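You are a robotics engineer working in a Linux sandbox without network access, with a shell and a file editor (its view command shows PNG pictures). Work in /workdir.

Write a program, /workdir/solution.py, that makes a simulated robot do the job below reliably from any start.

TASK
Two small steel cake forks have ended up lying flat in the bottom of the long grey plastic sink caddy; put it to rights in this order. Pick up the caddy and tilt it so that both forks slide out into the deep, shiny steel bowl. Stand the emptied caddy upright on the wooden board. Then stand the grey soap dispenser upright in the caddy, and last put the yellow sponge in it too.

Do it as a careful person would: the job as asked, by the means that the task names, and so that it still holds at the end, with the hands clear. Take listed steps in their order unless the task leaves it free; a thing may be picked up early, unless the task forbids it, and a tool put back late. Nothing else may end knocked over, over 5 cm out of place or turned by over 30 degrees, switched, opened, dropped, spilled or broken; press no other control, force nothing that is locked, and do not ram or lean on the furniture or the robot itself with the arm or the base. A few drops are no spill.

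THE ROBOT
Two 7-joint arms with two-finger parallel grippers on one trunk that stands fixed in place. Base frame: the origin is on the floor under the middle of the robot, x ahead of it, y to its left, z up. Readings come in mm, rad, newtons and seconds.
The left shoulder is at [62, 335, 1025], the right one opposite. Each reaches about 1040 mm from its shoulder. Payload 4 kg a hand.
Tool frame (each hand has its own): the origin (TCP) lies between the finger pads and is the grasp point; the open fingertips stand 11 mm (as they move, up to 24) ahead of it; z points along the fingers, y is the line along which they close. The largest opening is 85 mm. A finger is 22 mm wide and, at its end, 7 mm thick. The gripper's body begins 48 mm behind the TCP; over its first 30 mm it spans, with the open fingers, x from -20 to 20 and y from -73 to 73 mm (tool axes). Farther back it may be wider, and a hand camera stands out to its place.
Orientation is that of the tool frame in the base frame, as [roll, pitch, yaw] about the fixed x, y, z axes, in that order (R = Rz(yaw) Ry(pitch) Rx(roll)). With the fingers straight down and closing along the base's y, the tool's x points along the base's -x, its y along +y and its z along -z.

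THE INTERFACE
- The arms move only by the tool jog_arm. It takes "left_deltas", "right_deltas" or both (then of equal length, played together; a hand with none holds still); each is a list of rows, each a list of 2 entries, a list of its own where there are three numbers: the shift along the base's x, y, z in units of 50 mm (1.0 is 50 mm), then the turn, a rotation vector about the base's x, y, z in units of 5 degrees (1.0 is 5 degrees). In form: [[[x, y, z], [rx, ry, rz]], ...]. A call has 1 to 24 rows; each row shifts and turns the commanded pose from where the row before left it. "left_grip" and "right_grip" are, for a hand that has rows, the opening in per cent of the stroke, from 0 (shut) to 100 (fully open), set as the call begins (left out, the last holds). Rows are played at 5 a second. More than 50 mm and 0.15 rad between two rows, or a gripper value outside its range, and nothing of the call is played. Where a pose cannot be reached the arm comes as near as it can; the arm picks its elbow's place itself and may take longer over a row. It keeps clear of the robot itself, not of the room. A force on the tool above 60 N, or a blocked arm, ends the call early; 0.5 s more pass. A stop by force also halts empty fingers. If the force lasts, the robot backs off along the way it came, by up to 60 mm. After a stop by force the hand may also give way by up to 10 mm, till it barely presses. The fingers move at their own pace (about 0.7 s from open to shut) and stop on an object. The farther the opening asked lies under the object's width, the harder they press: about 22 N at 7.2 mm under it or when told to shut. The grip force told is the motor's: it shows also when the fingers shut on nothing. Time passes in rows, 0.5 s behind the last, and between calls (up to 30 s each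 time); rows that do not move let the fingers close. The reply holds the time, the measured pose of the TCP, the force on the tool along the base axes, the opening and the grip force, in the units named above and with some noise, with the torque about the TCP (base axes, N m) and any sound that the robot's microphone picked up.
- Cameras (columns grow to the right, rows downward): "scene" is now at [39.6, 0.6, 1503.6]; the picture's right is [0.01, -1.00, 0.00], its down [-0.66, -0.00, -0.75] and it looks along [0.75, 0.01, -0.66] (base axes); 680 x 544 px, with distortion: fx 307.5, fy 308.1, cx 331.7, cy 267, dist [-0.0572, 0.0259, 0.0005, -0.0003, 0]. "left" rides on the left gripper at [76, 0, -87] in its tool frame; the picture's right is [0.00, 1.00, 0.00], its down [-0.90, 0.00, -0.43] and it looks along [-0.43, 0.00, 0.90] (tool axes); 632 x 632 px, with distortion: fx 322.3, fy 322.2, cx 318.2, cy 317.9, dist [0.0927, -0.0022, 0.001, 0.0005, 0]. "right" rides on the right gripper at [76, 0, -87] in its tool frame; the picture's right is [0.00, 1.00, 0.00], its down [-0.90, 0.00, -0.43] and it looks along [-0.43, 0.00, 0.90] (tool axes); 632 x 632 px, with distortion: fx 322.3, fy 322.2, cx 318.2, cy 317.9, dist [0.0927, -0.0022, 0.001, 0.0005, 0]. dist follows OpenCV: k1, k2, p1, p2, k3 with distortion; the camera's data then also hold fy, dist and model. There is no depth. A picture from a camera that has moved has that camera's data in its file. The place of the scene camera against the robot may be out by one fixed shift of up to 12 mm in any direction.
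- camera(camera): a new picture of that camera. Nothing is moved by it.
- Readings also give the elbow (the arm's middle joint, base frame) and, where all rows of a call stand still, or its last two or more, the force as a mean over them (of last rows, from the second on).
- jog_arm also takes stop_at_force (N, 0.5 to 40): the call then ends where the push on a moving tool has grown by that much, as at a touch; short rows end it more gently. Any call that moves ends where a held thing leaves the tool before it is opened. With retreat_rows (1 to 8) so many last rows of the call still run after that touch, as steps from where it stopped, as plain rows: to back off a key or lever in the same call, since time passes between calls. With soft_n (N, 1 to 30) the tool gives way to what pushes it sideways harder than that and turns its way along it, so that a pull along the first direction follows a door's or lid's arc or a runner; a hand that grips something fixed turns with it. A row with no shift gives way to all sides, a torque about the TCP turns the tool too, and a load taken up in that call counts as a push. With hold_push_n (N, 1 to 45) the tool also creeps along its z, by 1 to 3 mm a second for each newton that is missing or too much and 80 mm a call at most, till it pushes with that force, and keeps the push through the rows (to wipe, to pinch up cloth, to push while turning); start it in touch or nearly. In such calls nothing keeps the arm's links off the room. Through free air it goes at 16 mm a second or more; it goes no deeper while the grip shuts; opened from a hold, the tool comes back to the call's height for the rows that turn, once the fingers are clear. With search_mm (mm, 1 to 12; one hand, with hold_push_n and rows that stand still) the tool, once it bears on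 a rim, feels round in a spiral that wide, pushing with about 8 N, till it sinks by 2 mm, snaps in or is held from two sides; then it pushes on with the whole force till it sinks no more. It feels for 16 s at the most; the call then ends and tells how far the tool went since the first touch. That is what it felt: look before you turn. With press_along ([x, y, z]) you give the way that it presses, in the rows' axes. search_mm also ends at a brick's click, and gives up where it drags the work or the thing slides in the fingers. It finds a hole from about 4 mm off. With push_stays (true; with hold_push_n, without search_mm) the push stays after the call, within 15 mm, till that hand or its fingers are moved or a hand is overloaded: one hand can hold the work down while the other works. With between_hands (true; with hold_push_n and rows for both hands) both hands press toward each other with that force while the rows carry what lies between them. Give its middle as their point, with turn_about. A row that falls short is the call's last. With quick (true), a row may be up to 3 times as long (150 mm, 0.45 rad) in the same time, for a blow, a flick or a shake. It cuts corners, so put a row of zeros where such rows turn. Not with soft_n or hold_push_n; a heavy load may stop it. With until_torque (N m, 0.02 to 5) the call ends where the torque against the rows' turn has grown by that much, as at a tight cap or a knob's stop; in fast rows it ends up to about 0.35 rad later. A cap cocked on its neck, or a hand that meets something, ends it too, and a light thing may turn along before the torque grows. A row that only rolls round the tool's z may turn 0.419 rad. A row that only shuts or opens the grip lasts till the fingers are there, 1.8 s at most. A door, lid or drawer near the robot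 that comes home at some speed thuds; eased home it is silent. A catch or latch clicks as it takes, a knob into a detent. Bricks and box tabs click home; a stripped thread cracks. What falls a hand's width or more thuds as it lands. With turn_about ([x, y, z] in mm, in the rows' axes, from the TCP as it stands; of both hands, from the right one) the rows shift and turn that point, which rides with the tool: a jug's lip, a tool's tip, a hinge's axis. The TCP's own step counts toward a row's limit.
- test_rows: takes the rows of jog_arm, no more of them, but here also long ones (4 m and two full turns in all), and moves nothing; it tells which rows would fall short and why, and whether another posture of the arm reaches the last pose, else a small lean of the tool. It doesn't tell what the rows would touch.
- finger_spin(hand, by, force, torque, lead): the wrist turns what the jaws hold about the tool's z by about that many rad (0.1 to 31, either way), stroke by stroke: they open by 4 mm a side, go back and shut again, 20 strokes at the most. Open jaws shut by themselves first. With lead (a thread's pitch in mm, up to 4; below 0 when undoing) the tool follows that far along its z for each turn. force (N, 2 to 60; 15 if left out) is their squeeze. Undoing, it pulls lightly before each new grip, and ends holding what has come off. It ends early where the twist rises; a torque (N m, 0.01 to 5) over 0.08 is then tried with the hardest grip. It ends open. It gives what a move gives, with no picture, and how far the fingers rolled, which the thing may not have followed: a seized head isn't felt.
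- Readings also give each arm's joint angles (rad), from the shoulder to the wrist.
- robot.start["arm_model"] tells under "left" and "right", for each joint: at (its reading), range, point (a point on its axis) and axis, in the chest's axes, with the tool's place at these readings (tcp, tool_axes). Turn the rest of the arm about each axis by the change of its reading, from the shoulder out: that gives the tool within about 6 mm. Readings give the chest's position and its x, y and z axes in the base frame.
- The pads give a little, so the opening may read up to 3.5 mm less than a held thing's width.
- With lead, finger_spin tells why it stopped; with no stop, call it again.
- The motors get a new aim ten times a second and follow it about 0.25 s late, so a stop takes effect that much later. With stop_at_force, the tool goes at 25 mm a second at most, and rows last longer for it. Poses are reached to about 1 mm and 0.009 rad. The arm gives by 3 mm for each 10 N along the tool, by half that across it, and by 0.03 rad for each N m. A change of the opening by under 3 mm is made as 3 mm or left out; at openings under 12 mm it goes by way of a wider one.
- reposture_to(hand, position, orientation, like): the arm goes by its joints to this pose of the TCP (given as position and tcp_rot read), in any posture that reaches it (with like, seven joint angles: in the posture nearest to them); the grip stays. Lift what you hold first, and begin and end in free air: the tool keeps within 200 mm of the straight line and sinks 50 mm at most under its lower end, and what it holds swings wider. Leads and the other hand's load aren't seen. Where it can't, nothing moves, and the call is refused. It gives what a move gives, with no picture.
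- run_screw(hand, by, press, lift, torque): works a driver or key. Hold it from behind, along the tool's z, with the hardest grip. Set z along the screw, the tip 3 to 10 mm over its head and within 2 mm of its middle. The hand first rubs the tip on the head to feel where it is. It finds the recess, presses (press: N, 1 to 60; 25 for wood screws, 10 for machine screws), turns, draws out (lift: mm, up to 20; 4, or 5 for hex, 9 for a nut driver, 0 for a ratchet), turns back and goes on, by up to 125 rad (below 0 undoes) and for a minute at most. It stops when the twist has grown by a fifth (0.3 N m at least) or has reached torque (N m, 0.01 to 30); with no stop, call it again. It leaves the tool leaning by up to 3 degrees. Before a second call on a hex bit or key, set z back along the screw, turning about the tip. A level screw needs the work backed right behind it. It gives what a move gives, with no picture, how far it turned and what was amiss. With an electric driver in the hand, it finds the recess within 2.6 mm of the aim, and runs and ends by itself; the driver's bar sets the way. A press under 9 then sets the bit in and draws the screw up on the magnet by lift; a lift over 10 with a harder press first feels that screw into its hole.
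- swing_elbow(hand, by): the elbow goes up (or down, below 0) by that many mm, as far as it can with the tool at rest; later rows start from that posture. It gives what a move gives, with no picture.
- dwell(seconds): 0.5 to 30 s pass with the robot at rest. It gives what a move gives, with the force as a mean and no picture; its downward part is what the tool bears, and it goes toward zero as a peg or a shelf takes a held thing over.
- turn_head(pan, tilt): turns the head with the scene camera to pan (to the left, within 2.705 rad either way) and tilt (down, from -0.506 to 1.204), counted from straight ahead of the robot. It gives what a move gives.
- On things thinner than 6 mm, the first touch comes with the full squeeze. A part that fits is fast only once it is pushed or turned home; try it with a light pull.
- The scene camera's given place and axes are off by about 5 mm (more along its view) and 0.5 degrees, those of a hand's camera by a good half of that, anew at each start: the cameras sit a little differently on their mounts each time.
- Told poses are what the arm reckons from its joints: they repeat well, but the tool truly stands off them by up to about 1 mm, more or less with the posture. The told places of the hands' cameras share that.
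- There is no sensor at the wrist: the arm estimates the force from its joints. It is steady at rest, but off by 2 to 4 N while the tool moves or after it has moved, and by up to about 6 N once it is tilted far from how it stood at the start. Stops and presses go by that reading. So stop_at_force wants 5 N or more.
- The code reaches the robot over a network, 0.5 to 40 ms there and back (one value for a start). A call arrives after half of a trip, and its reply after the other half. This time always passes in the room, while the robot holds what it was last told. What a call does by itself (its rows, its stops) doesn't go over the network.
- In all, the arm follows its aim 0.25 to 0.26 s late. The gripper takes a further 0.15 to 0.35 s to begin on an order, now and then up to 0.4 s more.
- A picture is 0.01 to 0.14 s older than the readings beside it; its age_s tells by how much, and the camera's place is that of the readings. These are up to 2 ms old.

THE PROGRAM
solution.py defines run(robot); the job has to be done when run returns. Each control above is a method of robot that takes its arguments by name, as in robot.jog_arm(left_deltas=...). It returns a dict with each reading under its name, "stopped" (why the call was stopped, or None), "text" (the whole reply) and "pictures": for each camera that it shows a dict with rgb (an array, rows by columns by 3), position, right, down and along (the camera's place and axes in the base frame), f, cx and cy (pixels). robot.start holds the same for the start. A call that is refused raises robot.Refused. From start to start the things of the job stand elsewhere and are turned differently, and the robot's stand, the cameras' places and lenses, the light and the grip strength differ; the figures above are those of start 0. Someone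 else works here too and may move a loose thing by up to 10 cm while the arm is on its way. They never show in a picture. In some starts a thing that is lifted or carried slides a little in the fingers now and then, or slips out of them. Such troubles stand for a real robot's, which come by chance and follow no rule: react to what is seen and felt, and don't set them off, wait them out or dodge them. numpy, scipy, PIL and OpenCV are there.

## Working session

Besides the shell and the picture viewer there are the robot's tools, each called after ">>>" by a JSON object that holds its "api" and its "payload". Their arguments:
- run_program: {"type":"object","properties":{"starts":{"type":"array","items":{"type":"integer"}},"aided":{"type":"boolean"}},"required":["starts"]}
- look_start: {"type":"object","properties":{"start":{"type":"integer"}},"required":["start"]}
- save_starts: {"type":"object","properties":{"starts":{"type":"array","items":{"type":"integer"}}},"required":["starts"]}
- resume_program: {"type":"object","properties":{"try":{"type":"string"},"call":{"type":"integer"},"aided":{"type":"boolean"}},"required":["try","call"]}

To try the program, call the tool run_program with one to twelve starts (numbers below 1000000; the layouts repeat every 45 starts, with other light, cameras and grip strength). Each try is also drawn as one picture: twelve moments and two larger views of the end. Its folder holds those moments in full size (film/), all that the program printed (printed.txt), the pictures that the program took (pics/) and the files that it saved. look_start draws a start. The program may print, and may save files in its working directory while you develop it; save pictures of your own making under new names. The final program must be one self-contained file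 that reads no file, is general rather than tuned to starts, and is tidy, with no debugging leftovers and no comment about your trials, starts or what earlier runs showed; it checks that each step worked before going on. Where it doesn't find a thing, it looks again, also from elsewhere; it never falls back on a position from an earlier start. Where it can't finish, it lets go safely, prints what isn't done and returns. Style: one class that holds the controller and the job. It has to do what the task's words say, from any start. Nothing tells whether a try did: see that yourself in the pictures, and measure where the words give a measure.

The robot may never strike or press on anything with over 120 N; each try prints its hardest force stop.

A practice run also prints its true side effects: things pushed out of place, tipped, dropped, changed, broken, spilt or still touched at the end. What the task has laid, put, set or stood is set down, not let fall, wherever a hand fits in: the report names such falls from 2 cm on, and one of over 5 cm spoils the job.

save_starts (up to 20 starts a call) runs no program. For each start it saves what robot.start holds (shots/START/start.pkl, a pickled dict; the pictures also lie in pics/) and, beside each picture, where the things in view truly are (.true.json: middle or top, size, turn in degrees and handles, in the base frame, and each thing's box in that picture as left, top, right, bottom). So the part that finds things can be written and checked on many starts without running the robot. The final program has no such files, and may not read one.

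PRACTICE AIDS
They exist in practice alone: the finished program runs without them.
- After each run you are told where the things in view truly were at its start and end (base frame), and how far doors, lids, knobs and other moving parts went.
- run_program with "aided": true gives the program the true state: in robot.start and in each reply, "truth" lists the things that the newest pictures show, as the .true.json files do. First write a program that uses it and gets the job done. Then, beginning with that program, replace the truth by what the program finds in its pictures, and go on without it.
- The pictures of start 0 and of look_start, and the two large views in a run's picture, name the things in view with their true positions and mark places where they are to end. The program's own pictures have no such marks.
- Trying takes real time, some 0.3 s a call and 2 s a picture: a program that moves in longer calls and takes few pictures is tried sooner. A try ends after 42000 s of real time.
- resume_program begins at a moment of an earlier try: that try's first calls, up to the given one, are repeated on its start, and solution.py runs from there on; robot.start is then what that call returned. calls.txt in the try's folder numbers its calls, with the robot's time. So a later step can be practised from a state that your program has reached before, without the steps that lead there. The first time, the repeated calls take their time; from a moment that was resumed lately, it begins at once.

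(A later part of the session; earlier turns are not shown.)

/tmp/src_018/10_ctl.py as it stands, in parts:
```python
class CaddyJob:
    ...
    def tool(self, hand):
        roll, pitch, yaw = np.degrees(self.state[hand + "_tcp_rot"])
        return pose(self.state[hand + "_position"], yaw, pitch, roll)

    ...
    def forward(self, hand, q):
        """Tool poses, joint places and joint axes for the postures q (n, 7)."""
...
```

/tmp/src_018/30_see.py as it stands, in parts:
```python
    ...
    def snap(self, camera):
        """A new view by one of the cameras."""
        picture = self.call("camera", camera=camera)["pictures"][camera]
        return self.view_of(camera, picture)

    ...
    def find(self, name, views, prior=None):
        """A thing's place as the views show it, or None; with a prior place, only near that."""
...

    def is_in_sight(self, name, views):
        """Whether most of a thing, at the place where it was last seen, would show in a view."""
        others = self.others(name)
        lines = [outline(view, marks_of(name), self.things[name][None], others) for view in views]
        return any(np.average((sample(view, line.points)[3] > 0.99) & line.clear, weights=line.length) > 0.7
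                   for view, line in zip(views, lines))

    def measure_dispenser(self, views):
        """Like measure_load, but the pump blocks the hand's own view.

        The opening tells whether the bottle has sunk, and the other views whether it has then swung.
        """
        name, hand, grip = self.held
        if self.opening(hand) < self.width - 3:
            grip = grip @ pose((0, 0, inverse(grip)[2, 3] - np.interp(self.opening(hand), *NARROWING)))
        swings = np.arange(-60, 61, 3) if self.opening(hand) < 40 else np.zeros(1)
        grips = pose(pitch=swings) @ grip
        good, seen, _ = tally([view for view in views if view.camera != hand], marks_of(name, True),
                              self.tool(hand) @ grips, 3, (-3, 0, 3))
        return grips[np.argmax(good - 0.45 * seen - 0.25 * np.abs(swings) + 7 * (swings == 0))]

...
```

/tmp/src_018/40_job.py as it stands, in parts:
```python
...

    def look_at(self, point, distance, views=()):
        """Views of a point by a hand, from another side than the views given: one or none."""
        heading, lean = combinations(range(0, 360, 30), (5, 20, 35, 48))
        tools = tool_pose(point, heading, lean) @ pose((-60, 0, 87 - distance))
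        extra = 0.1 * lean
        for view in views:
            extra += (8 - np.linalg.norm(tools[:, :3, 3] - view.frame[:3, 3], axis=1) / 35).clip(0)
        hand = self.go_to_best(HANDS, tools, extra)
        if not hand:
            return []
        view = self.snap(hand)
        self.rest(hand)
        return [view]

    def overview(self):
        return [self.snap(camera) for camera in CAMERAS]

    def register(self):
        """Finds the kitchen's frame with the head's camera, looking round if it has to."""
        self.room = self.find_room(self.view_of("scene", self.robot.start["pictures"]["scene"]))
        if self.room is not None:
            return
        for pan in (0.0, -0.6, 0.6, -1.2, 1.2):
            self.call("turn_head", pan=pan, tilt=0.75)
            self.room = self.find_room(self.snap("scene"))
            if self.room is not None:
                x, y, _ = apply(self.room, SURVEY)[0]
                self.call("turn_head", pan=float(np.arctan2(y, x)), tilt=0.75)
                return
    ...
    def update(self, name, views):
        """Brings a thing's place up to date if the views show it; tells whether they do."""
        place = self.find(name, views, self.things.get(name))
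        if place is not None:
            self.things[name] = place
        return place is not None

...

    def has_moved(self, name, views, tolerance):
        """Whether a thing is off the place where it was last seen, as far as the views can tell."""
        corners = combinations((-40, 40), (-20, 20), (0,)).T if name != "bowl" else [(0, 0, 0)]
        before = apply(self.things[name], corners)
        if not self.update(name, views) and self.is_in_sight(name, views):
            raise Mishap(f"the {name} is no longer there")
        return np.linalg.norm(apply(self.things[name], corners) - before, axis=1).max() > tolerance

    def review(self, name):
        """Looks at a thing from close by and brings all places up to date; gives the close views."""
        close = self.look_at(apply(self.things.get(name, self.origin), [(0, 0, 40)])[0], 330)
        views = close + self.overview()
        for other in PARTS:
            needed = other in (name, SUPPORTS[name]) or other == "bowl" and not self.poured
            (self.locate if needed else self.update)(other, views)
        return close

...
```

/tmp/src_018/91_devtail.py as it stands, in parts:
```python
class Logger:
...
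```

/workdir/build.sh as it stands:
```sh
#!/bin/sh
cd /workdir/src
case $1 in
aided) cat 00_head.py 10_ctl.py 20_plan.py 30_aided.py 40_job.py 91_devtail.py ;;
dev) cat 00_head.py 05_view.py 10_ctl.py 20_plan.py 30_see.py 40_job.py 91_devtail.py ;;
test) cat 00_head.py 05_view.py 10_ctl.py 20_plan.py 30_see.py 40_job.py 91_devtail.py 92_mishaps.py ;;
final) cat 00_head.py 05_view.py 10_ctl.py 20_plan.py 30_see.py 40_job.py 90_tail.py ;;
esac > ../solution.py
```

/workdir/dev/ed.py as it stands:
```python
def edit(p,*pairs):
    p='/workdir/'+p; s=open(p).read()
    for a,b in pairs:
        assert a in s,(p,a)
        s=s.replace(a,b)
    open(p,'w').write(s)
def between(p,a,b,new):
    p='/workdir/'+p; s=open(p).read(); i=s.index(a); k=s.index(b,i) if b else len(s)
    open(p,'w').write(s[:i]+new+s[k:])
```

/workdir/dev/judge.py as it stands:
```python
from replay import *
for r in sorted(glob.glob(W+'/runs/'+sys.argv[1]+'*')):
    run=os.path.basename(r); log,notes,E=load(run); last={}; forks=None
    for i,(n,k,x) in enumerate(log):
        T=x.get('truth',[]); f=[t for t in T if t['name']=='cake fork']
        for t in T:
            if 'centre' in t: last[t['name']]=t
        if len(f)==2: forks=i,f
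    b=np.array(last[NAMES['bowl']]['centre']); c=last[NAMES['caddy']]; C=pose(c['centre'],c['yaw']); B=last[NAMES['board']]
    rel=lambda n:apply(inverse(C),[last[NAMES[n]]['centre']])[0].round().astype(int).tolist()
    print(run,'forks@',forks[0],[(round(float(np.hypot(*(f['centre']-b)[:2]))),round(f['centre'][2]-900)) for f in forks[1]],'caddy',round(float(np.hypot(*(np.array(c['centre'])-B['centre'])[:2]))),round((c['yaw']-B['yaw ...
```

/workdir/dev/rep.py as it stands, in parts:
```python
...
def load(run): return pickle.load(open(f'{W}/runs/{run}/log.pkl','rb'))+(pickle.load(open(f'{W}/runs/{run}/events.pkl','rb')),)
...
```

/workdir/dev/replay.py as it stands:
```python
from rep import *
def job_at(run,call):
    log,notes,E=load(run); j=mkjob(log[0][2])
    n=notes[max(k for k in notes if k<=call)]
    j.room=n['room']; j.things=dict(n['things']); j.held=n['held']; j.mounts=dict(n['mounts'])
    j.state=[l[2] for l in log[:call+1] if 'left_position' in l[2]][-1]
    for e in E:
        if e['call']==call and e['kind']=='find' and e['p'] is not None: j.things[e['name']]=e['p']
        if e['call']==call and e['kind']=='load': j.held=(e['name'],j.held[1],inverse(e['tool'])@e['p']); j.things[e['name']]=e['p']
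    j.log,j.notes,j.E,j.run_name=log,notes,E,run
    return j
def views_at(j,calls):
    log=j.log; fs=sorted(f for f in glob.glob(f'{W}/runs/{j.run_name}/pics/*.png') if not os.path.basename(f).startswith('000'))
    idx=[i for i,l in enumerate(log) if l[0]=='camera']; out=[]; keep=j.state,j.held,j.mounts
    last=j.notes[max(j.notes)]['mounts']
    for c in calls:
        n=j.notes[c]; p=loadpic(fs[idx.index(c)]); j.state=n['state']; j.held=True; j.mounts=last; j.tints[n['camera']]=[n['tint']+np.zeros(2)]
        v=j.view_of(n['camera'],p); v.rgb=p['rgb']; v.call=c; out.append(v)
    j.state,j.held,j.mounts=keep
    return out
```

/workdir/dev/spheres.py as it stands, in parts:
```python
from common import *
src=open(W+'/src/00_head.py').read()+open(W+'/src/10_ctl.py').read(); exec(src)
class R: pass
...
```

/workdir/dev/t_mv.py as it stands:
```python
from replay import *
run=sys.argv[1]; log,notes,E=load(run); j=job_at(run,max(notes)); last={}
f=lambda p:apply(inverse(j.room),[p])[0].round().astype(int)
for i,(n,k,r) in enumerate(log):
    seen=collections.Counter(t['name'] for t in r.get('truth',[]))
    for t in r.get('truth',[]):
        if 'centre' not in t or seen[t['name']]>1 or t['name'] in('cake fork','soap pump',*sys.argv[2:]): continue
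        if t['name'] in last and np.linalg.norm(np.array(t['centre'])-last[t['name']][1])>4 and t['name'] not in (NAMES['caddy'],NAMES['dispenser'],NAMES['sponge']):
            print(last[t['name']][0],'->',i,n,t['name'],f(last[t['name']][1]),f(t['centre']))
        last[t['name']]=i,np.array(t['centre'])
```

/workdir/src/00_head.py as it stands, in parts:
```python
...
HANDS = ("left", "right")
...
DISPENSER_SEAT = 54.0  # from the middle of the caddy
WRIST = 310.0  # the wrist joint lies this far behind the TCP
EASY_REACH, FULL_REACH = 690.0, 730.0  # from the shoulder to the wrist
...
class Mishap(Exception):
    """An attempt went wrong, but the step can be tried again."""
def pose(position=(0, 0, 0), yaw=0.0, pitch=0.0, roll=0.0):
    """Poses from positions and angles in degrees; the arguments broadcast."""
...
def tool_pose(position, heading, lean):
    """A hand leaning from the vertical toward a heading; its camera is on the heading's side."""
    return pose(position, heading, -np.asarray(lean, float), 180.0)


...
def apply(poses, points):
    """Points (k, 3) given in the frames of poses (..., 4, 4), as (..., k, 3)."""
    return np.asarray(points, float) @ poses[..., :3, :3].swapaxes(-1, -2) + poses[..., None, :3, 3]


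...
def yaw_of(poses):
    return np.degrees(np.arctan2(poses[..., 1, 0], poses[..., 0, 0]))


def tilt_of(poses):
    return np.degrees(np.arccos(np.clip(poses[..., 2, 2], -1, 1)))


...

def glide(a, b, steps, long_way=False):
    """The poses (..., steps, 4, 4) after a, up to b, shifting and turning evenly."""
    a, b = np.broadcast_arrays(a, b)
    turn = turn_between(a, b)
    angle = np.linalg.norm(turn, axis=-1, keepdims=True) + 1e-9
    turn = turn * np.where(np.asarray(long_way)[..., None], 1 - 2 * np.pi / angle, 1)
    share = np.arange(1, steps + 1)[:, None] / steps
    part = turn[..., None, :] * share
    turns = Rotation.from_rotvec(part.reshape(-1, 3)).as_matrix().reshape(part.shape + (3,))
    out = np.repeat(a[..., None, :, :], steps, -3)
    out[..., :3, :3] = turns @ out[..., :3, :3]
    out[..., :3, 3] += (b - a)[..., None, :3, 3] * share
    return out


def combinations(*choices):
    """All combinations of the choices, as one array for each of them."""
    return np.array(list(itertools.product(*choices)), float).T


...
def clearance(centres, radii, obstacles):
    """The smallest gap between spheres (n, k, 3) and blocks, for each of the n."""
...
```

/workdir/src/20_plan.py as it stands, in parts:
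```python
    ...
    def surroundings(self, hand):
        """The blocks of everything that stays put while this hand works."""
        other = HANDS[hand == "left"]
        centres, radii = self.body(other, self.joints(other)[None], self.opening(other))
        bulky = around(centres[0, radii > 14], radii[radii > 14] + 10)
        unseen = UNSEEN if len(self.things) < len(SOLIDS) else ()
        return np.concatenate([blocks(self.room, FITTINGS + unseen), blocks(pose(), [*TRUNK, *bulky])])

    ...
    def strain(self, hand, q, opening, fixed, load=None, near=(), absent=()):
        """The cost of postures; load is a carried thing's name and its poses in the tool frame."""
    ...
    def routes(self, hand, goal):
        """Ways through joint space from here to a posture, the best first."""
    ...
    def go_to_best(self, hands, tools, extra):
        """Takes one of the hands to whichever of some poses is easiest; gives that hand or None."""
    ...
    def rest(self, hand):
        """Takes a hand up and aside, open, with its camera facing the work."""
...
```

View /workdir/pics/z.png

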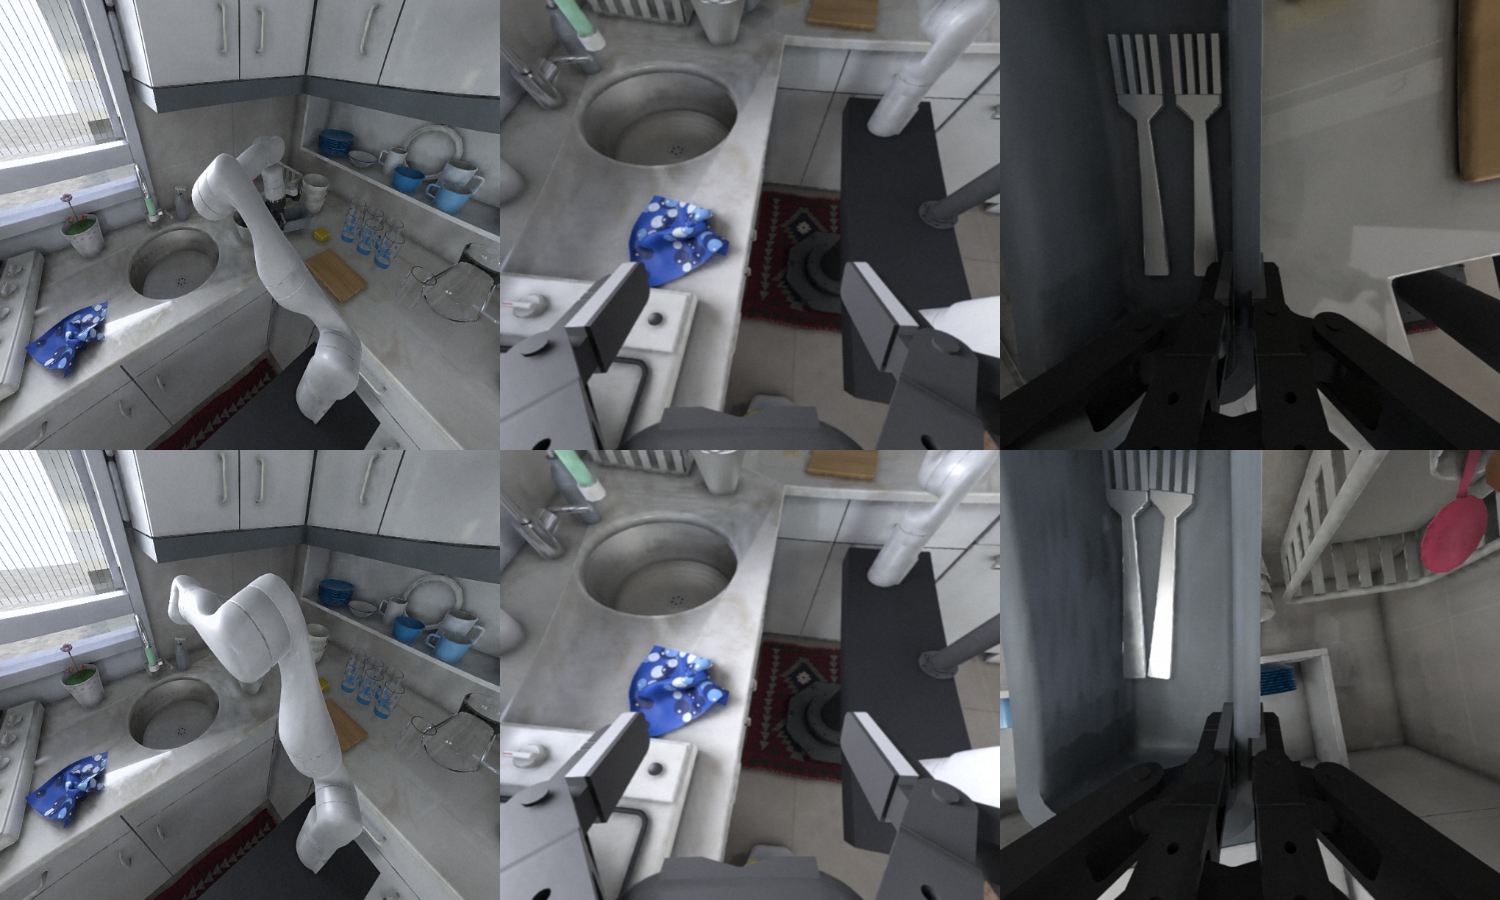

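```bash
cd /workdir/dev; export OMP_NUM_THREADS=1; cat rep.py; cat > t_hm.py <<'E'
from replay import *
import collections
R=collections.defaultdict(list)
for r in sorted(glob.glob(W+'/runs/01[1-9]*')):
    run=os.path.basename(r); log,notes,E=load(run)
    for e in E:
        if e['kind']=='find' and notes[e['views'][-1]]['held'] and len(e['views'])==3:
            T=truth_at(log,e['call'],e['name']) if 'truth_at' in globals() else None
            room='AB'[int(abs(yaw_of(notes[e['views'][-1]]['room']))<20)]
            h=notes[e['views'][-1]]['held']
            R[room,h[0],h[1],e['name']].append((run[:3]+'/'+run.split('start')[1],e['p'] is None,None if e['p'] is None else round(float(np.linalg.norm((e['p']-e['prior'])[:2,3])))))
for k,v in sorted(R.items()): print(k,len(v),'miss',sum(x[1] for x in v),[x[0] for x in v if x[1]][:9],'chg>4',[(x[0],x[2]) for x in v if not x[1] and x[2]>4][:9])
E
python t_hm.py
```

```text
from see import *
H={'caddy':27.5,'dispenser':62.5,'sponge':15,'bowl':55.5,'board':6}
def tr(log,e,name):
    for i in e['views'][::-1]:
        for t in log[i][2].get('truth',[]):
            if t['name']==NAMES[name] and 'centre' in t: return t
def line(log,e):
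    k=e['kind']; s=f"{e['call']:4d} {k:7s}"
    if k in('find','load'):
        n=e['name']; t=tr(log,e,n); s+=f' {n:9s} v{len(e["views"])}'
        f=lambda p:(apply(p,[(0,0,H[n])])[0]-t['centre']) if t is not None and p is not None else None
        d,d0=f(e['p']),f(e['prior'])
        if k=='find':
            s+=f" s={e['dbg'][1].max():.2f}" if e['dbg'] else ' nothing'
            if e['p'] is None: s+=' MISS'
        else:
            P,g,sn=e['dbg'] or (0,np.zeros(1),[0]); s+=f" w={e['w']:.0f} good={g.round().astype(int)} seen={sn[0]:.0f} tilt={tilt_of(e['p']):.0f}/{t.get('tilt') if t else None}"
            R=e['tool'][:3,:3]; d,d0=(None if x is None else x@R for x in(d,d0))
        if d is not None: s+=f" err={d.round().astype(int)}"
        if d0 is not None: s+=f" before={d0.round().astype(int)}"
        if e['p'] is not None and e['prior'] is not None: s+=f" chg={np.linalg.norm((e['p']-e['prior'])[:3,3]):.0f}"
        return s,0 if d is None else np.linalg.norm(d)
    if k=='forks': return s+f" n={e['n']}",0
    if k=='options': return s+f" {e['name']} n={e['n']} "+''.join(f'{c:.0f} {h} {g[:3,3].round()} {180-tilt_of(g):.0f}' for c,h,g in e['best']),0
    if k=='lower': return s+f" gap={e['gap']:.1f} {e['ok']}",0
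    return s+str({a:b for a,b in e.items() if a not in('kind','call','cpu')}),0
def load(run): return pickle.load(open(f'{W}/runs/{run}/log.pkl','rb'))+(pickle.load(open(f'{W}/runs/{run}/events.pkl','rb')),)
if __name__=='__main__':
    mode=sys.argv[2] if len(sys.argv)>2 else ''
    for r in sorted(glob.glob(f'{W}/runs/{sys.argv[1]}*')):
        run=os.path.basename(r); log,notes,E=load(run); print('==',run,f"cpu {E[-1]['cpu']:.0f}")
        for e in E:
            s,d=line(log,e)
            odd=d>6 or 'MISS' in s or e['kind']=='forks' and 100<e['n']<400 or e['kind']=='lower' and (abs(e['gap'])>6 or not e['ok']) or e['kind']=='options' and (not e['n'] or e['best'][0][0]>60) or e['kind']=='find' and e['dbg'] and e['dbg'][1].max()<FOUND[e['name']]+.05
            if mode=='all' or odd or mode and e['kind'] in mode.split(','): print(s)
('A', 'caddy', 'left', 'board') 6 miss 0 [] chg>4 []
('A', 'caddy', 'left', 'bowl') 7 miss 0 [] chg>4 [('013/65', 89)]
('A', 'caddy', 'right', 'board') 28 miss 0 [] chg>4 []
('A', 'caddy', 'right', 'bowl') 29 miss 0 [] chg>4 []
('A', 'dispenser', 'left', 'caddy') 37 miss 0 [] chg>4 [('016/78', 6)]
('A', 'dispenser', 'right', 'caddy') 1 miss 0 [] chg>4 []
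('A', 'sponge', 'left', 'caddy') 1 miss 0 [] chg>4 []
('A', 'sponge', 'right', 'caddy') 30 miss 0 [] chg>4 []
('B', 'caddy', 'right', 'board') 24 miss 0 [] chg>4 [('013/62', 5)]
('B', 'caddy', 'right', 'bowl') 24 miss 1 ['019/94'] chg>4 []
('B', 'dispenser', 'left', 'caddy') 1 miss 0 [] chg>4 []
('B', 'dispenser', 'right', 'caddy') 25 miss 1 ['018/112'] chg>4 [('019/94', 9)]
('B', 'sponge', 'right', 'caddy') 22 miss 0 [] chg>4 []
```

```bash
cd /workdir/dev; export OMP_NUM_THREADS=1; python - <<'E'
from ed import *
between('src/40_job.py','    def look_at(self','    def overview','''    def look_at(self, point, distance, views=()):
        """Views of a point by a free hand, from another side than the views given: one or none."""
        hands = [hand for hand in HANDS if not self.held or hand != self.held[1]]
        leans, stretches = (5, 20, 35, 48, 60), (1, 1.4, 1.8)
        heading, lean, stretch = combinations(
            range(0, 360, 30), *((leans, stretches) if self.held else (leans[:-1], stretches[:1])))
        tools = tool_pose(point, heading, lean) @ pose((-60, 0, 87) - np.outer(stretch, (0, 0, distance)))
        extra = 0.1 * lean + 8 * (stretch - 1)
        for view in views:
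            extra += (8 - np.linalg.norm(tools[:, :3, 3] - view.frame[:3, 3], axis=1) / 35).clip(0)
        if self.held:
            extra += 30 * self.hidden_share(hands[0], tools, point)
        hand = self.go_to_best(hands, tools, extra)
        if not hand:
            return []
        view = self.snap(hand)
        self.rest(hand)
        return [view]

    def hidden_share(self, hand, tools, point):
        """How much of the space round a point is hidden from a hand's camera, for some poses."""
        eyes = apply(tools, [HAND_CAMERA])[:, None]
        ends = point + combinations((-50, 50), (-50, 50), (0,)).T
        rays = eyes + (ends[:, None] - eyes) * np.linspace(0.1, 0.9, 12)[:, None]
        gaps = clearance(rays.reshape(-1, 12, 3), np.zeros(12), self.surroundings(hand))
        return (gaps < 0).reshape(len(tools), -1).mean(1)

''')
between('src/40_job.py','    def has_moved','    def review','''    def has_moved(self, name, views, tolerance):
        """Whether the thing that the load is meant for is off the place where it was last seen.

        Unless the views bear that place out, the free hand goes to look.
        """
        before = self.things[name]
        place = self.find(name, views, before)
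        if place is not None and distance_between(before, place) < 5:
            return False
        point = apply(before if place is None else place, [(0, 0, 40)])[0]
        if not self.update(name, self.look_at(point, 350) + views):
            raise Mishap(f"the {name} is not to be seen")
        return distance_between(before, self.things[name]) > tolerance

''')
between('src/30_see.py','    def is_in_sight','    def measure_dispenser','')
edit('src/00_head.py',('''def glide(a, b''','''def distance_between(a, b):
    """How far the points near the middle of a thing lie apart between two of its places."""
    points = combinations((-40, 40), (-20, 20), (0,)).T
    return np.linalg.norm(apply(a, points) - apply(b, points), axis=1).max()


def glide(a, b'''),('WRIST = 310.0','HAND_CAMERA = (76.0, 0.0, -87.0)  # in the tool frame\nWRIST = 310.0'))
E
cd ..; ./build.sh dev; cd dev; cat > t_peek.py <<'E'
from replay import *
import time
rng=np.random.default_rng(int(sys.argv[1])); C=[]
for r in sorted(glob.glob(W+'/runs/01[2-9]*')):
    run=os.path.basename(r); log,notes,E=load(run)
    C+=[(run,e['call'],e['name']) for e in E if e['kind']=='find' and notes[e['views'][-1]]['held'] and len(e['views'])==3]
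C=[('019_start94',42,'bowl'),('019_start94',101,'caddy')]*(sys.argv[1]=='0')+[C[k] for k in rng.permutation(len(C))[:int(sys.argv[2])]]
for run,call,name in C:
    j=job_at(run,call); t=time.process_time(); info=[]
    def travel(hand,q,opening=None):
        r=next(j.routes(hand,q),None); tool=j.forward(hand,q[None])[0]; p=apply(j.things[name],[(0,0,40)])[0]
        info.append(f"{hand} d={np.linalg.norm(apply(tool[0],[HAND_CAMERA])[0]-p):.0f} lean={180-tilt_of(tool[0]):.0f} hid={j.hidden_share(hand,tool,p)[0]} strain={j.strain(hand,q[None],85,j.surroundings(hand))[0]:.0f} route={r and len(r)}")
        return r is not None
    j.travel=travel; j.snap=lambda h:0; j.rest=lambda h:0
    j.look_at(apply(j.things[name],[(0,0,40)])[0],350)
    print(run,'AB'[int(abs(yaw_of(j.room))<20)],j.held[:2],name,info,f'{time.process_time()-t:.1f}s')
E
python t_peek.py 0 28
```

```text
019_start94 B ('caddy', 'right') bowl ['left d=350 lean=48 hid=0.0 strain=0 route=1'] 0.1s
019_start94 B ('dispenser', 'right') caddy ['left d=350 lean=48 hid=0.0 strain=0 route=2'] 0.3s
017_start91 B ('sponge', 'right') caddy ['left d=350 lean=48 hid=0.0 strain=0 route=1'] 0.0s
013_start59 B ('caddy', 'right') board ['left d=350 lean=48 hid=0.0 strain=0 route=1'] 0.0s
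013_start67 B ('sponge', 'right') caddy ['left d=350 lean=48 hid=0.0 strain=0 route=1'] 0.1s
019_start103 A ('caddy', 'right') board ['left d=350 lean=20 hid=0.0 strain=0 route=1'] 0.1s
019_start99 A ('caddy', 'left') board ['right d=350 lean=20 hid=0.0 strain=1 route=1'] 0.1s
012_start48 B ('dispenser', 'right') caddy ['left d=630 lean=60 hid=1.0 strain=0 route=1'] 0.0s
015_start54 A ('caddy', 'left') bowl ['right d=350 lean=35 hid=0.0 strain=0 route=1'] 0.1s
014_start68 A ('dispenser', 'left') caddy ['right d=350 lean=20 hid=0.0 strain=0 route=1'] 0.1s
016_start76 B ('sponge', 'right') caddy ['left d=350 lean=35 hid=0.0 strain=0 route=1'] 0.0s
015_start63 A ('dispenser', 'left') caddy ['right d=350 lean=20 hid=0.0 strain=0 route=1'] 0.1s
019_start92 A ('caddy', 'right') bowl ['left d=350 lean=35 hid=0.0 strain=0 route=1'] 0.1s
019_start96 B ('dispenser', 'right') caddy ['left d=350 lean=60 hid=0.0 strain=0 route=1'] 0.1s
014_start71 A ('caddy', 'right') board ['left d=350 lean=35 hid=0.0 strain=0 route=1'] 0.1s
018_start107 B ('sponge', 'right') caddy ['left d=350 lean=60 hid=0.0 strain=0 route=1'] 0.1s
012_start53 A ('sponge', 'right') caddy ['left d=350 lean=35 hid=0.0 strain=0 route=1'] 0.1s
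018_start95 A ('caddy', 'right') board ['left d=350 lean=20 hid=0.0 strain=0 route=1'] 0.1s
013_start67 B ('caddy', 'right') board ['left d=350 lean=48 hid=0.0 strain=0 route=1'] 0.1s
015_start63 A ('caddy', 'right') board ['left d=350 lean=20 hid=0.0 strain=0 route=1'] 0.1s
016_start74 B ('caddy', 'right') board ['left d=350 lean=60 hid=0.0 strain=0 route=1'] 0.0s
016_start74 B ('caddy', 'right') bowl ['left d=350 lean=35 hid=0.0 strain=0 route=1'] 0.1s
019_start102 A ('caddy', 'right') bowl ['left d=350 lean=35 hid=0.0 strain=0 route=1'] 0.1s
012_start57 A ('dispenser', 'left') caddy ['right d=350 lean=20 hid=0.0 strain=2 route=1'] 0.1s
013_start59 B ('sponge', 'right') caddy ['left d=350 lean=48 hid=0.0 strain=0 route=1'] 0.0s
013_start68 A ('caddy', 'right') bowl ['left d=350 lean=20 hid=0.0 strain=0 route=1'] 0.1s
012_start51 B ('caddy', 'right') board ['left d=350 lean=48 hid=0.0 strain=0 route=1'] 0.0s
019_start94 B ('dispenser', 'right') caddy ['left d=350 lean=48 hid=0.0 strain=0 route=2'] 0.3s
014_start70 B ('caddy', 'right') board ['left d=350 lean=35 hid=0.0 strain=1 route=1'] 0.0s
016_start78 A ('sponge', 'right') caddy ['left d=350 lean=35 hid=0.0 strain=0 route=2'] 0.5s
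```

```bash
cd /workdir; cp src/92_mishaps.py /tmp/92_mishaps_sink.py; cat > src/92_mishaps.py <<'E'

class MishapJob(DevJob):
    """Always takes the close look by the free hand, to exercise that code."""
    blind=False
    def has_moved(s,name,views,tolerance):
        s.blind=True; return super().has_moved(name,views,tolerance)
    def find(s,name,views,prior=None):
        if s.blind: s.blind=False; return None
        return super().find(name,views,prior)
def run(robot):
    import pickle
    L=Logger(robot); job=MishapJob(L)
    try: job.run()
    finally:
        pickle.dump((L.log,L.notes),open('log.pkl','wb')); pickle.dump(L.events,open('events.pkl','wb'))
E
./build.sh test
```

```text
(no output)
```

>>> {"api": "run_program", "payload": {"starts": [94,48,105,106], "aided": true}}

```text
start 94: the program ran to its end; ended at 589 s after 347 calls; force stops 0; side effects: soap bottle tipped; picture: runs/020_start94/film.png
truly, at the start (base frame, mm): sink caddy middle [516.0, -615.0, 927.0], turned -107.0 degrees; small steel mixing bowl middle [517.0, -387.0, 956.0], turned 137.0 degrees; cake fork middle [529.0, -619.0, 907.0], turned -107.0 degrees; sandwich board middle [246.0, -617.0, 906.0], turned 175.0 degrees; washing-up liquid dispenser middle [868.0, -244.0, 963.0], turned -46.0 degrees; dish sponge middle [400.0, -720.0, 915.0]; hob spark button middle [505.0, 375.0, 964.0], slid to -0.0 (shut 0.0, open 3.0); front left hob knob middle [585.0, 375.0, 970.0], turned to 0.0 degrees (shut 0.0, open 160.0); blue dish cloth middle [524.0, 217.0, 916.0], its own corners [[437.0, 247.0, 901.0], [485.0, 147.0, 902.0], [604.0, 129.0, 901.0], [564.0, 329.0, 924.0]], 51% lying open; steel soup pot lid middle [605.0, 555.0, 1089.0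], turned -90.0 degrees; back left hob knob middle [670.0, 375.0, 970.0], turned to 0.0 degrees (shut 0.0, open 160.0); steel soup pot middle [605.0, 555.0, 1027.0], turned -90.0 degrees; front right hob knob middle [755.0, 375.0, 970.0], turned to 0.0 degrees (shut 0.0, open 160.0); hob drawer middle [626.0, 379.0, 764.0], slid to 0.0 (shut 0.0, open 379.0)
truly, at the end (base frame, mm): sink caddy middle [245.0, -617.0, 939.0], turned -5.0 degrees; small steel mixing bowl middle [517.0, -388.0, 956.0], turned 137.0 degrees; cake fork middle [505.0, -384.0, 953.0], turned 143.0 degrees; cake fork middle [515.0, -370.0, 954.0], turned 137.0 degrees; sandwich board middle [246.0, -617.0, 906.0], turned 175.0 degrees; washing-up liquid dispenser middle [948.0, -338.0, 927.0], turned 172.0 degrees; sink caddy top [245.0, -617.0, 918.0], turned -5.0 degrees; dish sponge middle [400.0, -720.0, 915.0]; hob spark button middle [505.0, 375.0, 964.0], slid to -0.0 (shut 0.0, open 3.0); front left hob knob middle [585.0, 375.0, 970.0], turned to 0.0 degrees (shut 0.0, open 160.0); steel soup pot lid middle [605.0, 555.0, 1089.0], turned -90.0 degrees; blue dish cloth middle [524.0, 217.0, 916.0], its own corners [[437.0, 247.0, 901.0], [485.0, 147.0, 902.0], [604.0, 129.0, 901.0], [564.0, 329.0, 924.0]], 51% lying open; back left hob knob middle [670.0, 375.0, 970.0], turned to 0.0 degrees (shut 0.0, open 160.0)
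truly, parts that move: hob spark button slides from 0 (shut) to 3 (open) mm: -0 at the start, -0 to -0 on the way, -0 at the end; front left hob knob turns from 0 (shut) to 160 (open) degrees: 0 at the start, 0 to 0 on the way, 0 at the end; back left hob knob turns from 0 (shut) to 160 (open) degrees: 0 at the start, 0 to 0 on the way, 0 at the end; front right hob knob turns from 0 (shut) to 160 (open) degrees: 0 at the start, 0 to 0 on the way, 0 at the end; hob drawer slides from 0 (shut) to 379 (open) mm: 0 at the start, 0 to 0 on the way, 0 at the end; glass wall cupboard door turns from 0 (shut) to 92 (open) degrees: 0 at the start, 0 to 0 on the way, 0 at the end; soap pump slides from 0 (shut) to 14 (open) mm: -0 at the start, -0 to -0 on the way, -0 at the end; tap spout turns from -35 (shut) to 50 (open) degrees: 0 at the start, 0 to 0 on the way, 0 at the end
Trying again: the caddy slid in the fingers.
Trying again: the caddy slid in the fingers.
STOPPED 185 jog_arm stopped in row 5 (right hand): the held thing left the tool; the comma
Trying again: the dispenser slipped out.
Trying again: the dispenser has moved.
STOPPED 284 jog_arm stopped in row 6 (right hand): the held thing left the tool; the comma
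Trying again: the dispenser slipped out.
Trying again: no way to reach the dispenser.
Trying again: no way to reach the dispenser.
Trying again: no way to reach the dispenser.
Trying again: no way to reach the dispenser.
Not done: the dispenser is not in its place

start 48: the program ran to its end; ended at 311 s after 178 calls; force stops 0; side effects: none; picture: runs/020_start48/film.png
truly, at the start (base frame, mm): sink caddy middle [485.0, -639.0, 927.0], turned 109.0 degrees; small steel mixing bowl middle [453.0, -415.0, 956.0], turned -175.0 degrees; cake fork middle [472.0, -644.0, 907.0], turned 109.0 degrees; cake fork middle [498.0, -634.0, 907.0], turned 109.0 degrees; sandwich board middle [168.0, -570.0, 906.0], turned -3.0 degrees; washing-up liquid dispenser middle [863.0, -289.0, 962.0], turned -98.0 degrees; sink caddy top [485.0, -639.0, 906.0], turned 109.0 degrees; dish sponge middle [350.0, -720.0, 915.0]; hob spark button middle [455.0, 375.0, 964.0], slid to -0.0 (shut 0.0, open 3.0); front left hob knob middle [535.0, 375.0, 970.0], turned to 0.0 degrees (shut 0.0, open 160.0); blue dish cloth middle [474.0, 217.0, 916.0], its own corners [[387.0, 247.0, 901.0], [435.0, 147.0, 902.0], [554.0, 129.0, 901.0], [514.0, 329.0, 924.0]], 51% lying open; steel soup pot lid middle [555.0, 555.0, 1089.0], turned -90.0 degrees; back left hob knob middle [620.0, 375.0, 970.0], turned to 0.0 degrees (shut 0.0, open 160.0); steel soup pot middle [555.0, 555.0, 1027.0], turned -90.0 degrees; front right hob knob middle [705.0, 375.0, 970.0], turned to 0.0 degrees (shut 0.0, open 160.0); hob drawer middle [576.0, 379.0, 764.0], slid to 0.0 (shut 0.0, open 379.0)
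truly, at the end (base frame, mm): sink caddy middle [171.0, -573.0, 939.0], turned -3.0 degrees; small steel mixing bowl middle [453.0, -415.0, 956.0], turned -174.0 degrees; cake fork middle [422.0, -397.0, 962.0], turned -54.0 degrees; cake fork middle [445.0, -428.0, 953.0], turned 66.0 degrees; sandwich board middle [168.0, -570.0, 906.0], turned -3.0 degrees; washing-up liquid dispenser middle [119.0, -573.0, 980.0], turned 103.0 degrees; sink caddy top [171.0, -573.0, 918.0], turned -3.0 degrees; dish sponge middle [200.0, -571.0, 933.0]; hob spark button middle [455.0, 375.0, 964.0], slid to -0.0 (shut 0.0, open 3.0); steel soup pot lid middle [555.0, 555.0, 1089.0], turned -90.0 degrees; soap pump middle [133.0, -569.0, 1072.0], slid to -0.0 (shut 0.0, open 14.0); front left hob knob middle [535.0, 375.0, 970.0], turned to 0.0 degrees (shut 0.0, open 160.0); steel soup pot middle [555.0, 555.0, 1027.0], turned -90.0 degrees; back left hob knob middle [620.0, 375.0, 970.0], turned to 0.0 degrees (shut 0.0, open 160.0); blue dish cloth middle [474.0, 217.0, 916.0], its own corners [[387.0, 247.0, 901.0], [435.0, 147.0, 902.0], [554.0, 129.0, 901.0], [514.0, 329.0, 924.0]], 51% lying open; front right hob knob middle [705.0, 375.0, 970.0], turned to 0.0 degrees (shut 0.0, open 160.0)
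truly, parts that move: hob spark button slides from 0 (shut) to 3 (open) mm: -0 at the start, -0 to -0 on the way, -0 at the end; front left hob knob turns from 0 (shut) to 160 (open) degrees: 0 at the start, 0 to 0 on the way, 0 at the end; back left hob knob turns from 0 (shut) to 160 (open) degrees: 0 at the start, 0 to 0 on the way, 0 at the end; front right hob knob turns from 0 (shut) to 160 (open) degrees: 0 at the start, 0 to 0 on the way, 0 at the end; hob drawer slides from 0 (shut) to 379 (open) mm: 0 at the start, 0 to 0 on the way, 0 at the end; tap spout turns from -35 (shut) to 50 (open) degrees: 0 at the start, 0 to 0 on the way, 0 at the end; soap pump slides from 0 (shut) to 14 (open) mm: -0 at the start, -0 to -0 on the way, -0 at the end; kitchen tap lever turns from 0 (shut) to 48 (open) degrees: -0 at the start, -0 to -0 on the way, -0 at the end

start 105: the program ran to its end; ended at 312 s after 172 calls; force stops 0; side effects: none; picture: runs/020_start105/film.png
truly, at the start (base frame, mm): sink caddy middle [861.0, -50.0, 927.0], turned -58.0 degrees; small steel mixing bowl middle [733.0, 123.0, 956.0], turned -45.0 degrees; cake fork middle [873.0, -43.0, 907.0], turned -58.0 degrees; sandwich board middle [614.0, -236.0, 906.0], turned 135.0 degrees; washing-up liquid dispenser middle [824.0, 441.0, 963.0], turned 29.0 degrees; sink caddy top [861.0, -50.0, 906.0], turned -58.0 degrees; dish sponge middle [827.0, -191.0, 915.0]
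truly, at the end (base frame, mm): sink caddy middle [614.0, -237.0, 939.0], turned -61.0 degrees; small steel mixing bowl middle [733.0, 123.0, 956.0], turned -45.0 degrees; cake fork middle [771.0, 116.0, 964.0], turned 169.0 degrees; cake fork middle [743.0, 82.0, 965.0], turned 119.0 degrees; sandwich board middle [614.0, -236.0, 906.0], turned 135.0 degrees; washing-up liquid dispenser middle [587.0, -189.0, 980.0], turned -54.0 degrees; sink caddy top [614.0, -237.0, 918.0], turned -61.0 degrees; dish sponge middle [637.0, -277.0, 933.0]; soap pump middle [575.0, -198.0, 1072.0], slid to -0.0 (shut 0.0, open 14.0); blue dish cloth middle [252.0, 559.0, 916.0], its own corners [[170.0, 519.0, 901.0], [274.0, 482.0, 902.0], [372.0, 554.0, 901.0], [201.0, 667.0, 924.0]], 51% lying open; water glass middle [580.0, -453.0, 963.0], turned -20.0 degrees; black patterned coffee cup middle [377.0, -641.0, 931.0], turned -26.0 degrees; tap spout middle [675.0, 533.0, 1117.0], turned to 0.0 degrees (shut -35.0, open 50.0); glass water jug middle [572.0, -580.0, 1008.0], turned -155.0 degrees; black patterned coffee saucer middle [370.0, -638.0, 908.0], turned -45.0 degrees
truly, parts that move: tap spout turns from -35 (shut) to 50 (open) degrees: 0 at the start, 0 to 0 on the way, 0 at the end; kitchen tap lever turns from 0 (shut) to 48 (open) degrees: -0 at the start, -0 to -0 on the way, -0 at the end; soap pump slides from 0 (shut) to 14 (open) mm: -0 at the start, -0 to -0 on the way, -0 at the end; corner drawer slides from 0 (shut) to 379 (open) mm: 0 at the start, 0 to 0 on the way, 0 at the end

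start 106: the program ran to its end; ended at 420 s after 229 calls; force stops 0; side effects: none; picture: runs/020_start106/film.png
truly, at the start (base frame, mm): sink caddy middle [470.0, -590.0, 927.0], turned 32.0 degrees; small steel mixing bowl middle [570.0, -364.0, 956.0], turned 96.0 degrees; cake fork middle [477.0, -602.0, 907.0], turned 32.0 degrees; sandwich board middle [234.0, -617.0, 906.0], turned -111.0 degrees; washing-up liquid dispenser middle [910.0, -361.0, 962.0], turned -123.0 degrees; sink caddy top [470.0, -590.0, 906.0], turned 32.0 degrees; dish sponge middle [400.0, -720.0, 915.0]; hob spark button middle [505.0, 375.0, 964.0], slid to -0.0 (shut 0.0, open 3.0); front left hob knob middle [585.0, 375.0, 970.0], turned to 0.0 degrees (shut 0.0, open 160.0); blue dish cloth middle [524.0, 217.0, 916.0], its own corners [[437.0, 247.0, 901.0], [485.0, 147.0, 902.0], [604.0, 129.0, 901.0], [564.0, 329.0, 924.0]], 51% lying open; steel soup pot lid middle [605.0, 555.0, 1089.0], turned -90.0 degrees; back left hob knob middle [670.0, 375.0, 970.0], turned to 0.0 degrees (shut 0.0, open 160.0); steel soup pot middle [605.0, 555.0, 1027.0], turned -90.0 degrees; front right hob knob middle [755.0, 375.0, 970.0], turned to 0.0 degrees (shut 0.0, open 160.0); hob drawer middle [626.0, 379.0, 764.0], slid to 0.0 (shut 0.0, open 379.0)
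truly, at the end (base frame, mm): sink caddy middle [235.0, -617.0, 939.0], turned -111.0 degrees; small steel mixing bowl middle [570.0, -364.0, 956.0], turned 96.0 degrees; cake fork middle [557.0, -382.0, 953.0], turned -165.0 degrees; cake fork middle [553.0, -362.0, 952.0], turned -168.0 degrees; sandwich board middle [234.0, -617.0, 906.0], turned -111.0 degrees; washing-up liquid dispenser middle [253.0, -568.0, 980.0], turned 145.0 degrees; sink caddy top [235.0, -617.0, 918.0], turned -111.0 degrees; dish sponge middle [216.0, -663.0, 933.0]; soap pump middle [262.0, -556.0, 1072.0], slid to -0.0 (shut 0.0, open 14.0); hob spark button middle [505.0, 375.0, 964.0], slid to -0.0 (shut 0.0, open 3.0); front left hob knob middle [585.0, 375.0, 970.0], turned to 0.0 degrees (shut 0.0, open 160.0); steel soup pot lid middle [605.0, 555.0, 1089.0], turned -90.0 degrees; steel soup pot middle [605.0, 555.0, 1027.0], turned -90.0 degrees; blue dish cloth middle [524.0, 217.0, 916.0], its own corners [[437.0, 247.0, 901.0], [485.0, 147.0, 902.0], [604.0, 129.0, 901.0], [564.0, 329.0, 924.0]], 51% lying open; back left hob knob middle [670.0, 375.0, 970.0], turned to 0.0 degrees (shut 0.0, open 160.0)
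truly, parts that move: hob spark button slides from 0 (shut) to 3 (open) mm: -0 at the start, -0 to -0 on the way, -0 at the end; front left hob knob turns from 0 (shut) to 160 (open) degrees: 0 at the start, 0 to 0 on the way, 0 at the end; back left hob knob turns from 0 (shut) to 160 (open) degrees: 0 at the start, 0 to 0 on the way, 0 at the end; front right hob knob turns from 0 (shut) to 160 (open) degrees: 0 at the start, 0 to 0 on the way, 0 at the end; hob drawer slides from 0 (shut) to 379 (open) mm: 0 at the start, 0 to 0 on the way, 0 at the end; tap spout turns from -35 (shut) to 50 (open) degrees: 0 at the start, 0 to 0 on the way, 0 at the end; soap pump slides from 0 (shut) to 14 (open) mm: -0 at the start, -0 to -0 on the way, -0 at the end; kitchen tap lever turns from 0 (shut) to 48 (open) degrees: -0 at the start, -0 to -0 on the way, -0 at the end
Trying again: the dispenser has moved.
Trying again: the dispenser has moved.
```

```bash
cd /workdir/dev; export OMP_NUM_THREADS=1; python judge.py 020; python t_mv.py 020_start94 | grep -v glass | cut -c1-160 | head -30; python rep.py 020_start94 load,options,lower | cut -c1-150 | grep -v "options sponge" | head -60; python t_mv.py 020_start106 | grep -v glass | cut -c1-160;  python rep.py 020_start106 all | grep disp | cut -c1-130
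```

```text
020_start105 forks@ 172 [(39, 64), (42, 65)] caddy 1 -16 0 disp [-55, 0, 41] 0 sponge [46, 1, -6]
020_start106 forks@ 229 [(22, 53), (17, 52)] caddy 1 0 0 disp [-52, -1, 41] 0 sponge [50, -1, -6]
020_start48 forks@ 178 [(36, 62), (15, 53)] caddy 4 0 0 disp [-52, -3, 41] 0 sponge [29, 4, -6]
020_start94 forks@ 347 [(13, 53), (18, 54)] caddy 1 0 0 disp [676, 339, -12] 89 sponge [163, -89, -24]
== 020_start94 cpu 119
  21 options caddy n=9 30 right [59. 41. 43.] 15
  35 load    caddy     v3 w=6 good=[199 230 228] seen=318 tilt=1/4 err=[ 0 -1  1] before=[ 0 -1  1] chg=0
  42 load    caddy     v3 w=6 good=[133 242 243] seen=219 tilt=83/83 err=[-20  -2   8] before=[ 1 -2 -2] chg=25
  49 load    caddy     v3 w=6 good=[261 272 274] seen=577 tilt=0/3 err=[-4 -2 -1] before=[-21  -2   8] chg=19
  53 lower   gap=0.6 True
  68 find    dispenser v4 s=0.53 err=[-4  1  0] before=[-2  1  0] chg=1
  68 options caddy n=18 20 right [59. 41. 43.] 15
  81 load    caddy     v3 w=6 good=[163 516 521] seen=441 tilt=1/0 err=[0 0 0] before=[ 12  -1 -30] chg=32
  91 find    dispenser v4 s=0.52 err=[-4  0  0] before=[-4  1  0] chg=0
  91 options caddy n=19 23 right [65. 41. 43.] 35
 104 load    caddy     v3 w=6 good=[415 448 467] seen=639 tilt=1/4 err=[-1 -1 -1] before=[-1 -1 -1] chg=0
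 111 load    caddy     v3 w=6 good=[395 426 443] seen=603 tilt=76/79 err=[ 0 -2 -3] before=[ 0 -2 -3] chg=0
 126 load    caddy     v3 w=6 good=[369 410 409] seen=536 tilt=88/89 err=[ 0 -2 -4] before=[ 0 -2 -4] chg=0
 133 load    caddy     v3 w=6 good=[277 315] seen=412 tilt=118/120 err=[-1 -1 -2] before=[-1 -1 -2] chg=0
 141 load    caddy     v3 w=6 good=[476 496] seen=717 tilt=0/4 err=[-1 -1 -3] before=[-1 -1 -3] chg=0
 155 lower   gap=5.0 True
 167 find    dispenser v4 s=0.50 err=[-4  1  0] before=[-4  0  0] chg=0
 167 options dispenser n=34 13 right [ 0.  0. 72.] 60
 177 find    dispenser v1 s=0.48 err=[2 3 0] before=[0 1 0] chg=2
 183 load    dispenser v3 w=55 good=[0] seen=0 tilt=0/0 err=[1 1 1] before=[1 1 1] chg=0
 206 find    dispenser v4 s=0.42 MISS
 209 find    dispenser v1 s=0.39 MISS
 212 find    dispenser v2 s=0.34 MISS
 217 find    dispenser v2 s=0.53 err=[-3  0  1]
 217 options dispenser n=0 
 217 options dispenser* n=18 41 right [ 2.  3. 32.] 130
 230 load    dispenser v3 w=53 good=[0] seen=0 tilt=91/110 err=[ 1  0 -5] before=[ 1  0 -5] chg=0
 236 load    dispenser v3 w=53 good=[0] seen=0 tilt=90/115 err=[  4   1 -10] before=[  4   1 -10] chg=0
 239 lower   gap=2.4 True
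 251 find    dispenser v4 s=0.53 err=[-1  0  1] before=[-3  1  1] chg=2
 251 options dispenser n=0 
 251 options dispenser* n=40 19 right [ 2.  3. 67.] 130
 256 find    dispenser v1 s=0.52 err=[-1  1 -2] before=[-1  0  1] chg=4
 269 find    dispenser v4 s=0.54 err=[ 0  0 -2] before=[-1  1 -2] chg=0
 269 options dispenser n=0 
 269 options dispenser* n=30 22 right [ 4.  2. 68.] 120
 282 load    dispenser v3 w=55 good=[0] seen=0 tilt=90/89 err=[-2  1  2] before=[-2  1  2] chg=0
 304 find    dispenser v4 s=0.50 MISS
 307 find    dispenser v1 s=0.35 MISS
 310 find    dispenser v2 s=0.35 MISS
 315 options dispenser n=0 
 315 options dispenser* n=0 
 323 options dispenser n=0 
 323 options dispenser* n=0 
 331 options dispenser n=0 
 331 options dispenser* n=0 
 339 options dispenser n=0 
 339 options dispenser* n=0 
36 -> 61 camera serving spoon [ 333  -40 1005] [ 354  -75 1003]
66 -> 89 reposture_to serving spoon [ 354  -75 1003] [ 333  -40 1005]
138 -> 149 camera serving spoon [ 333  -40 1005] [ 354  -75 1003]
154 -> 185 reposture_to serving spoon [ 354  -75 1003] [ 333  -40 1005]
187 -> 197 camera yoghurt tub [ 182 -371 1006] [ 182 -371  938]
201 -> 219 jog_arm yoghurt tub [ 182 -371  938] [ 182 -371 1006]
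  21 find    dispenser v5 s=0.56 err=[1 1 0]
  96 find    dispenser v4 s=0.58 err=[1 2 0] before=[1 1 0] chg=1
  96 options dispenser n=27 9 right [ 0.  0. 72.] 60
 102 find    dispenser v1 s=0.51 err=[2 1 0] before=[1 2 0] chg=1
 116 find    dispenser v4 s=0.54 err=[0 1 0] before=[2 1 0] chg=2
 116 options dispenser n=19 7 right [ 0.  0. 72.] 60
 122 find    dispenser v1 s=0.58 err=[1 1 0] before=[0 1 0] chg=1
 136 find    dispenser v4 s=0.59 err=[1 1 0] before=[1 1 0] chg=0
 136 options dispenser n=30 13 right [ 0.  0. 72.] 70
 143 find    dispenser v1 s=0.70 err=[0 0 0] before=[1 1 0] chg=1
 145 find    dispenser v1 s=0.71 err=[0 0 0] before=[0 0 0] chg=1
 151 load    dispenser v3 w=55 good=[0] seen=0 tilt=0/0 err=[ 0  1 -1] before=[ 0  1 -1] chg=0
 158 load    dispenser v3 w=55 good=[0] seen=0 tilt=0/0 err=[-1  1 -1] before=[-1  1 -1] chg=0
 183 find    dispenser v4 s=0.64 err=[0 0 0] before=[0 1 0] chg=1
 229 find    dispenser v4 s=0.67 err=[0 0 0] before=[1 1 0] chg=1
```

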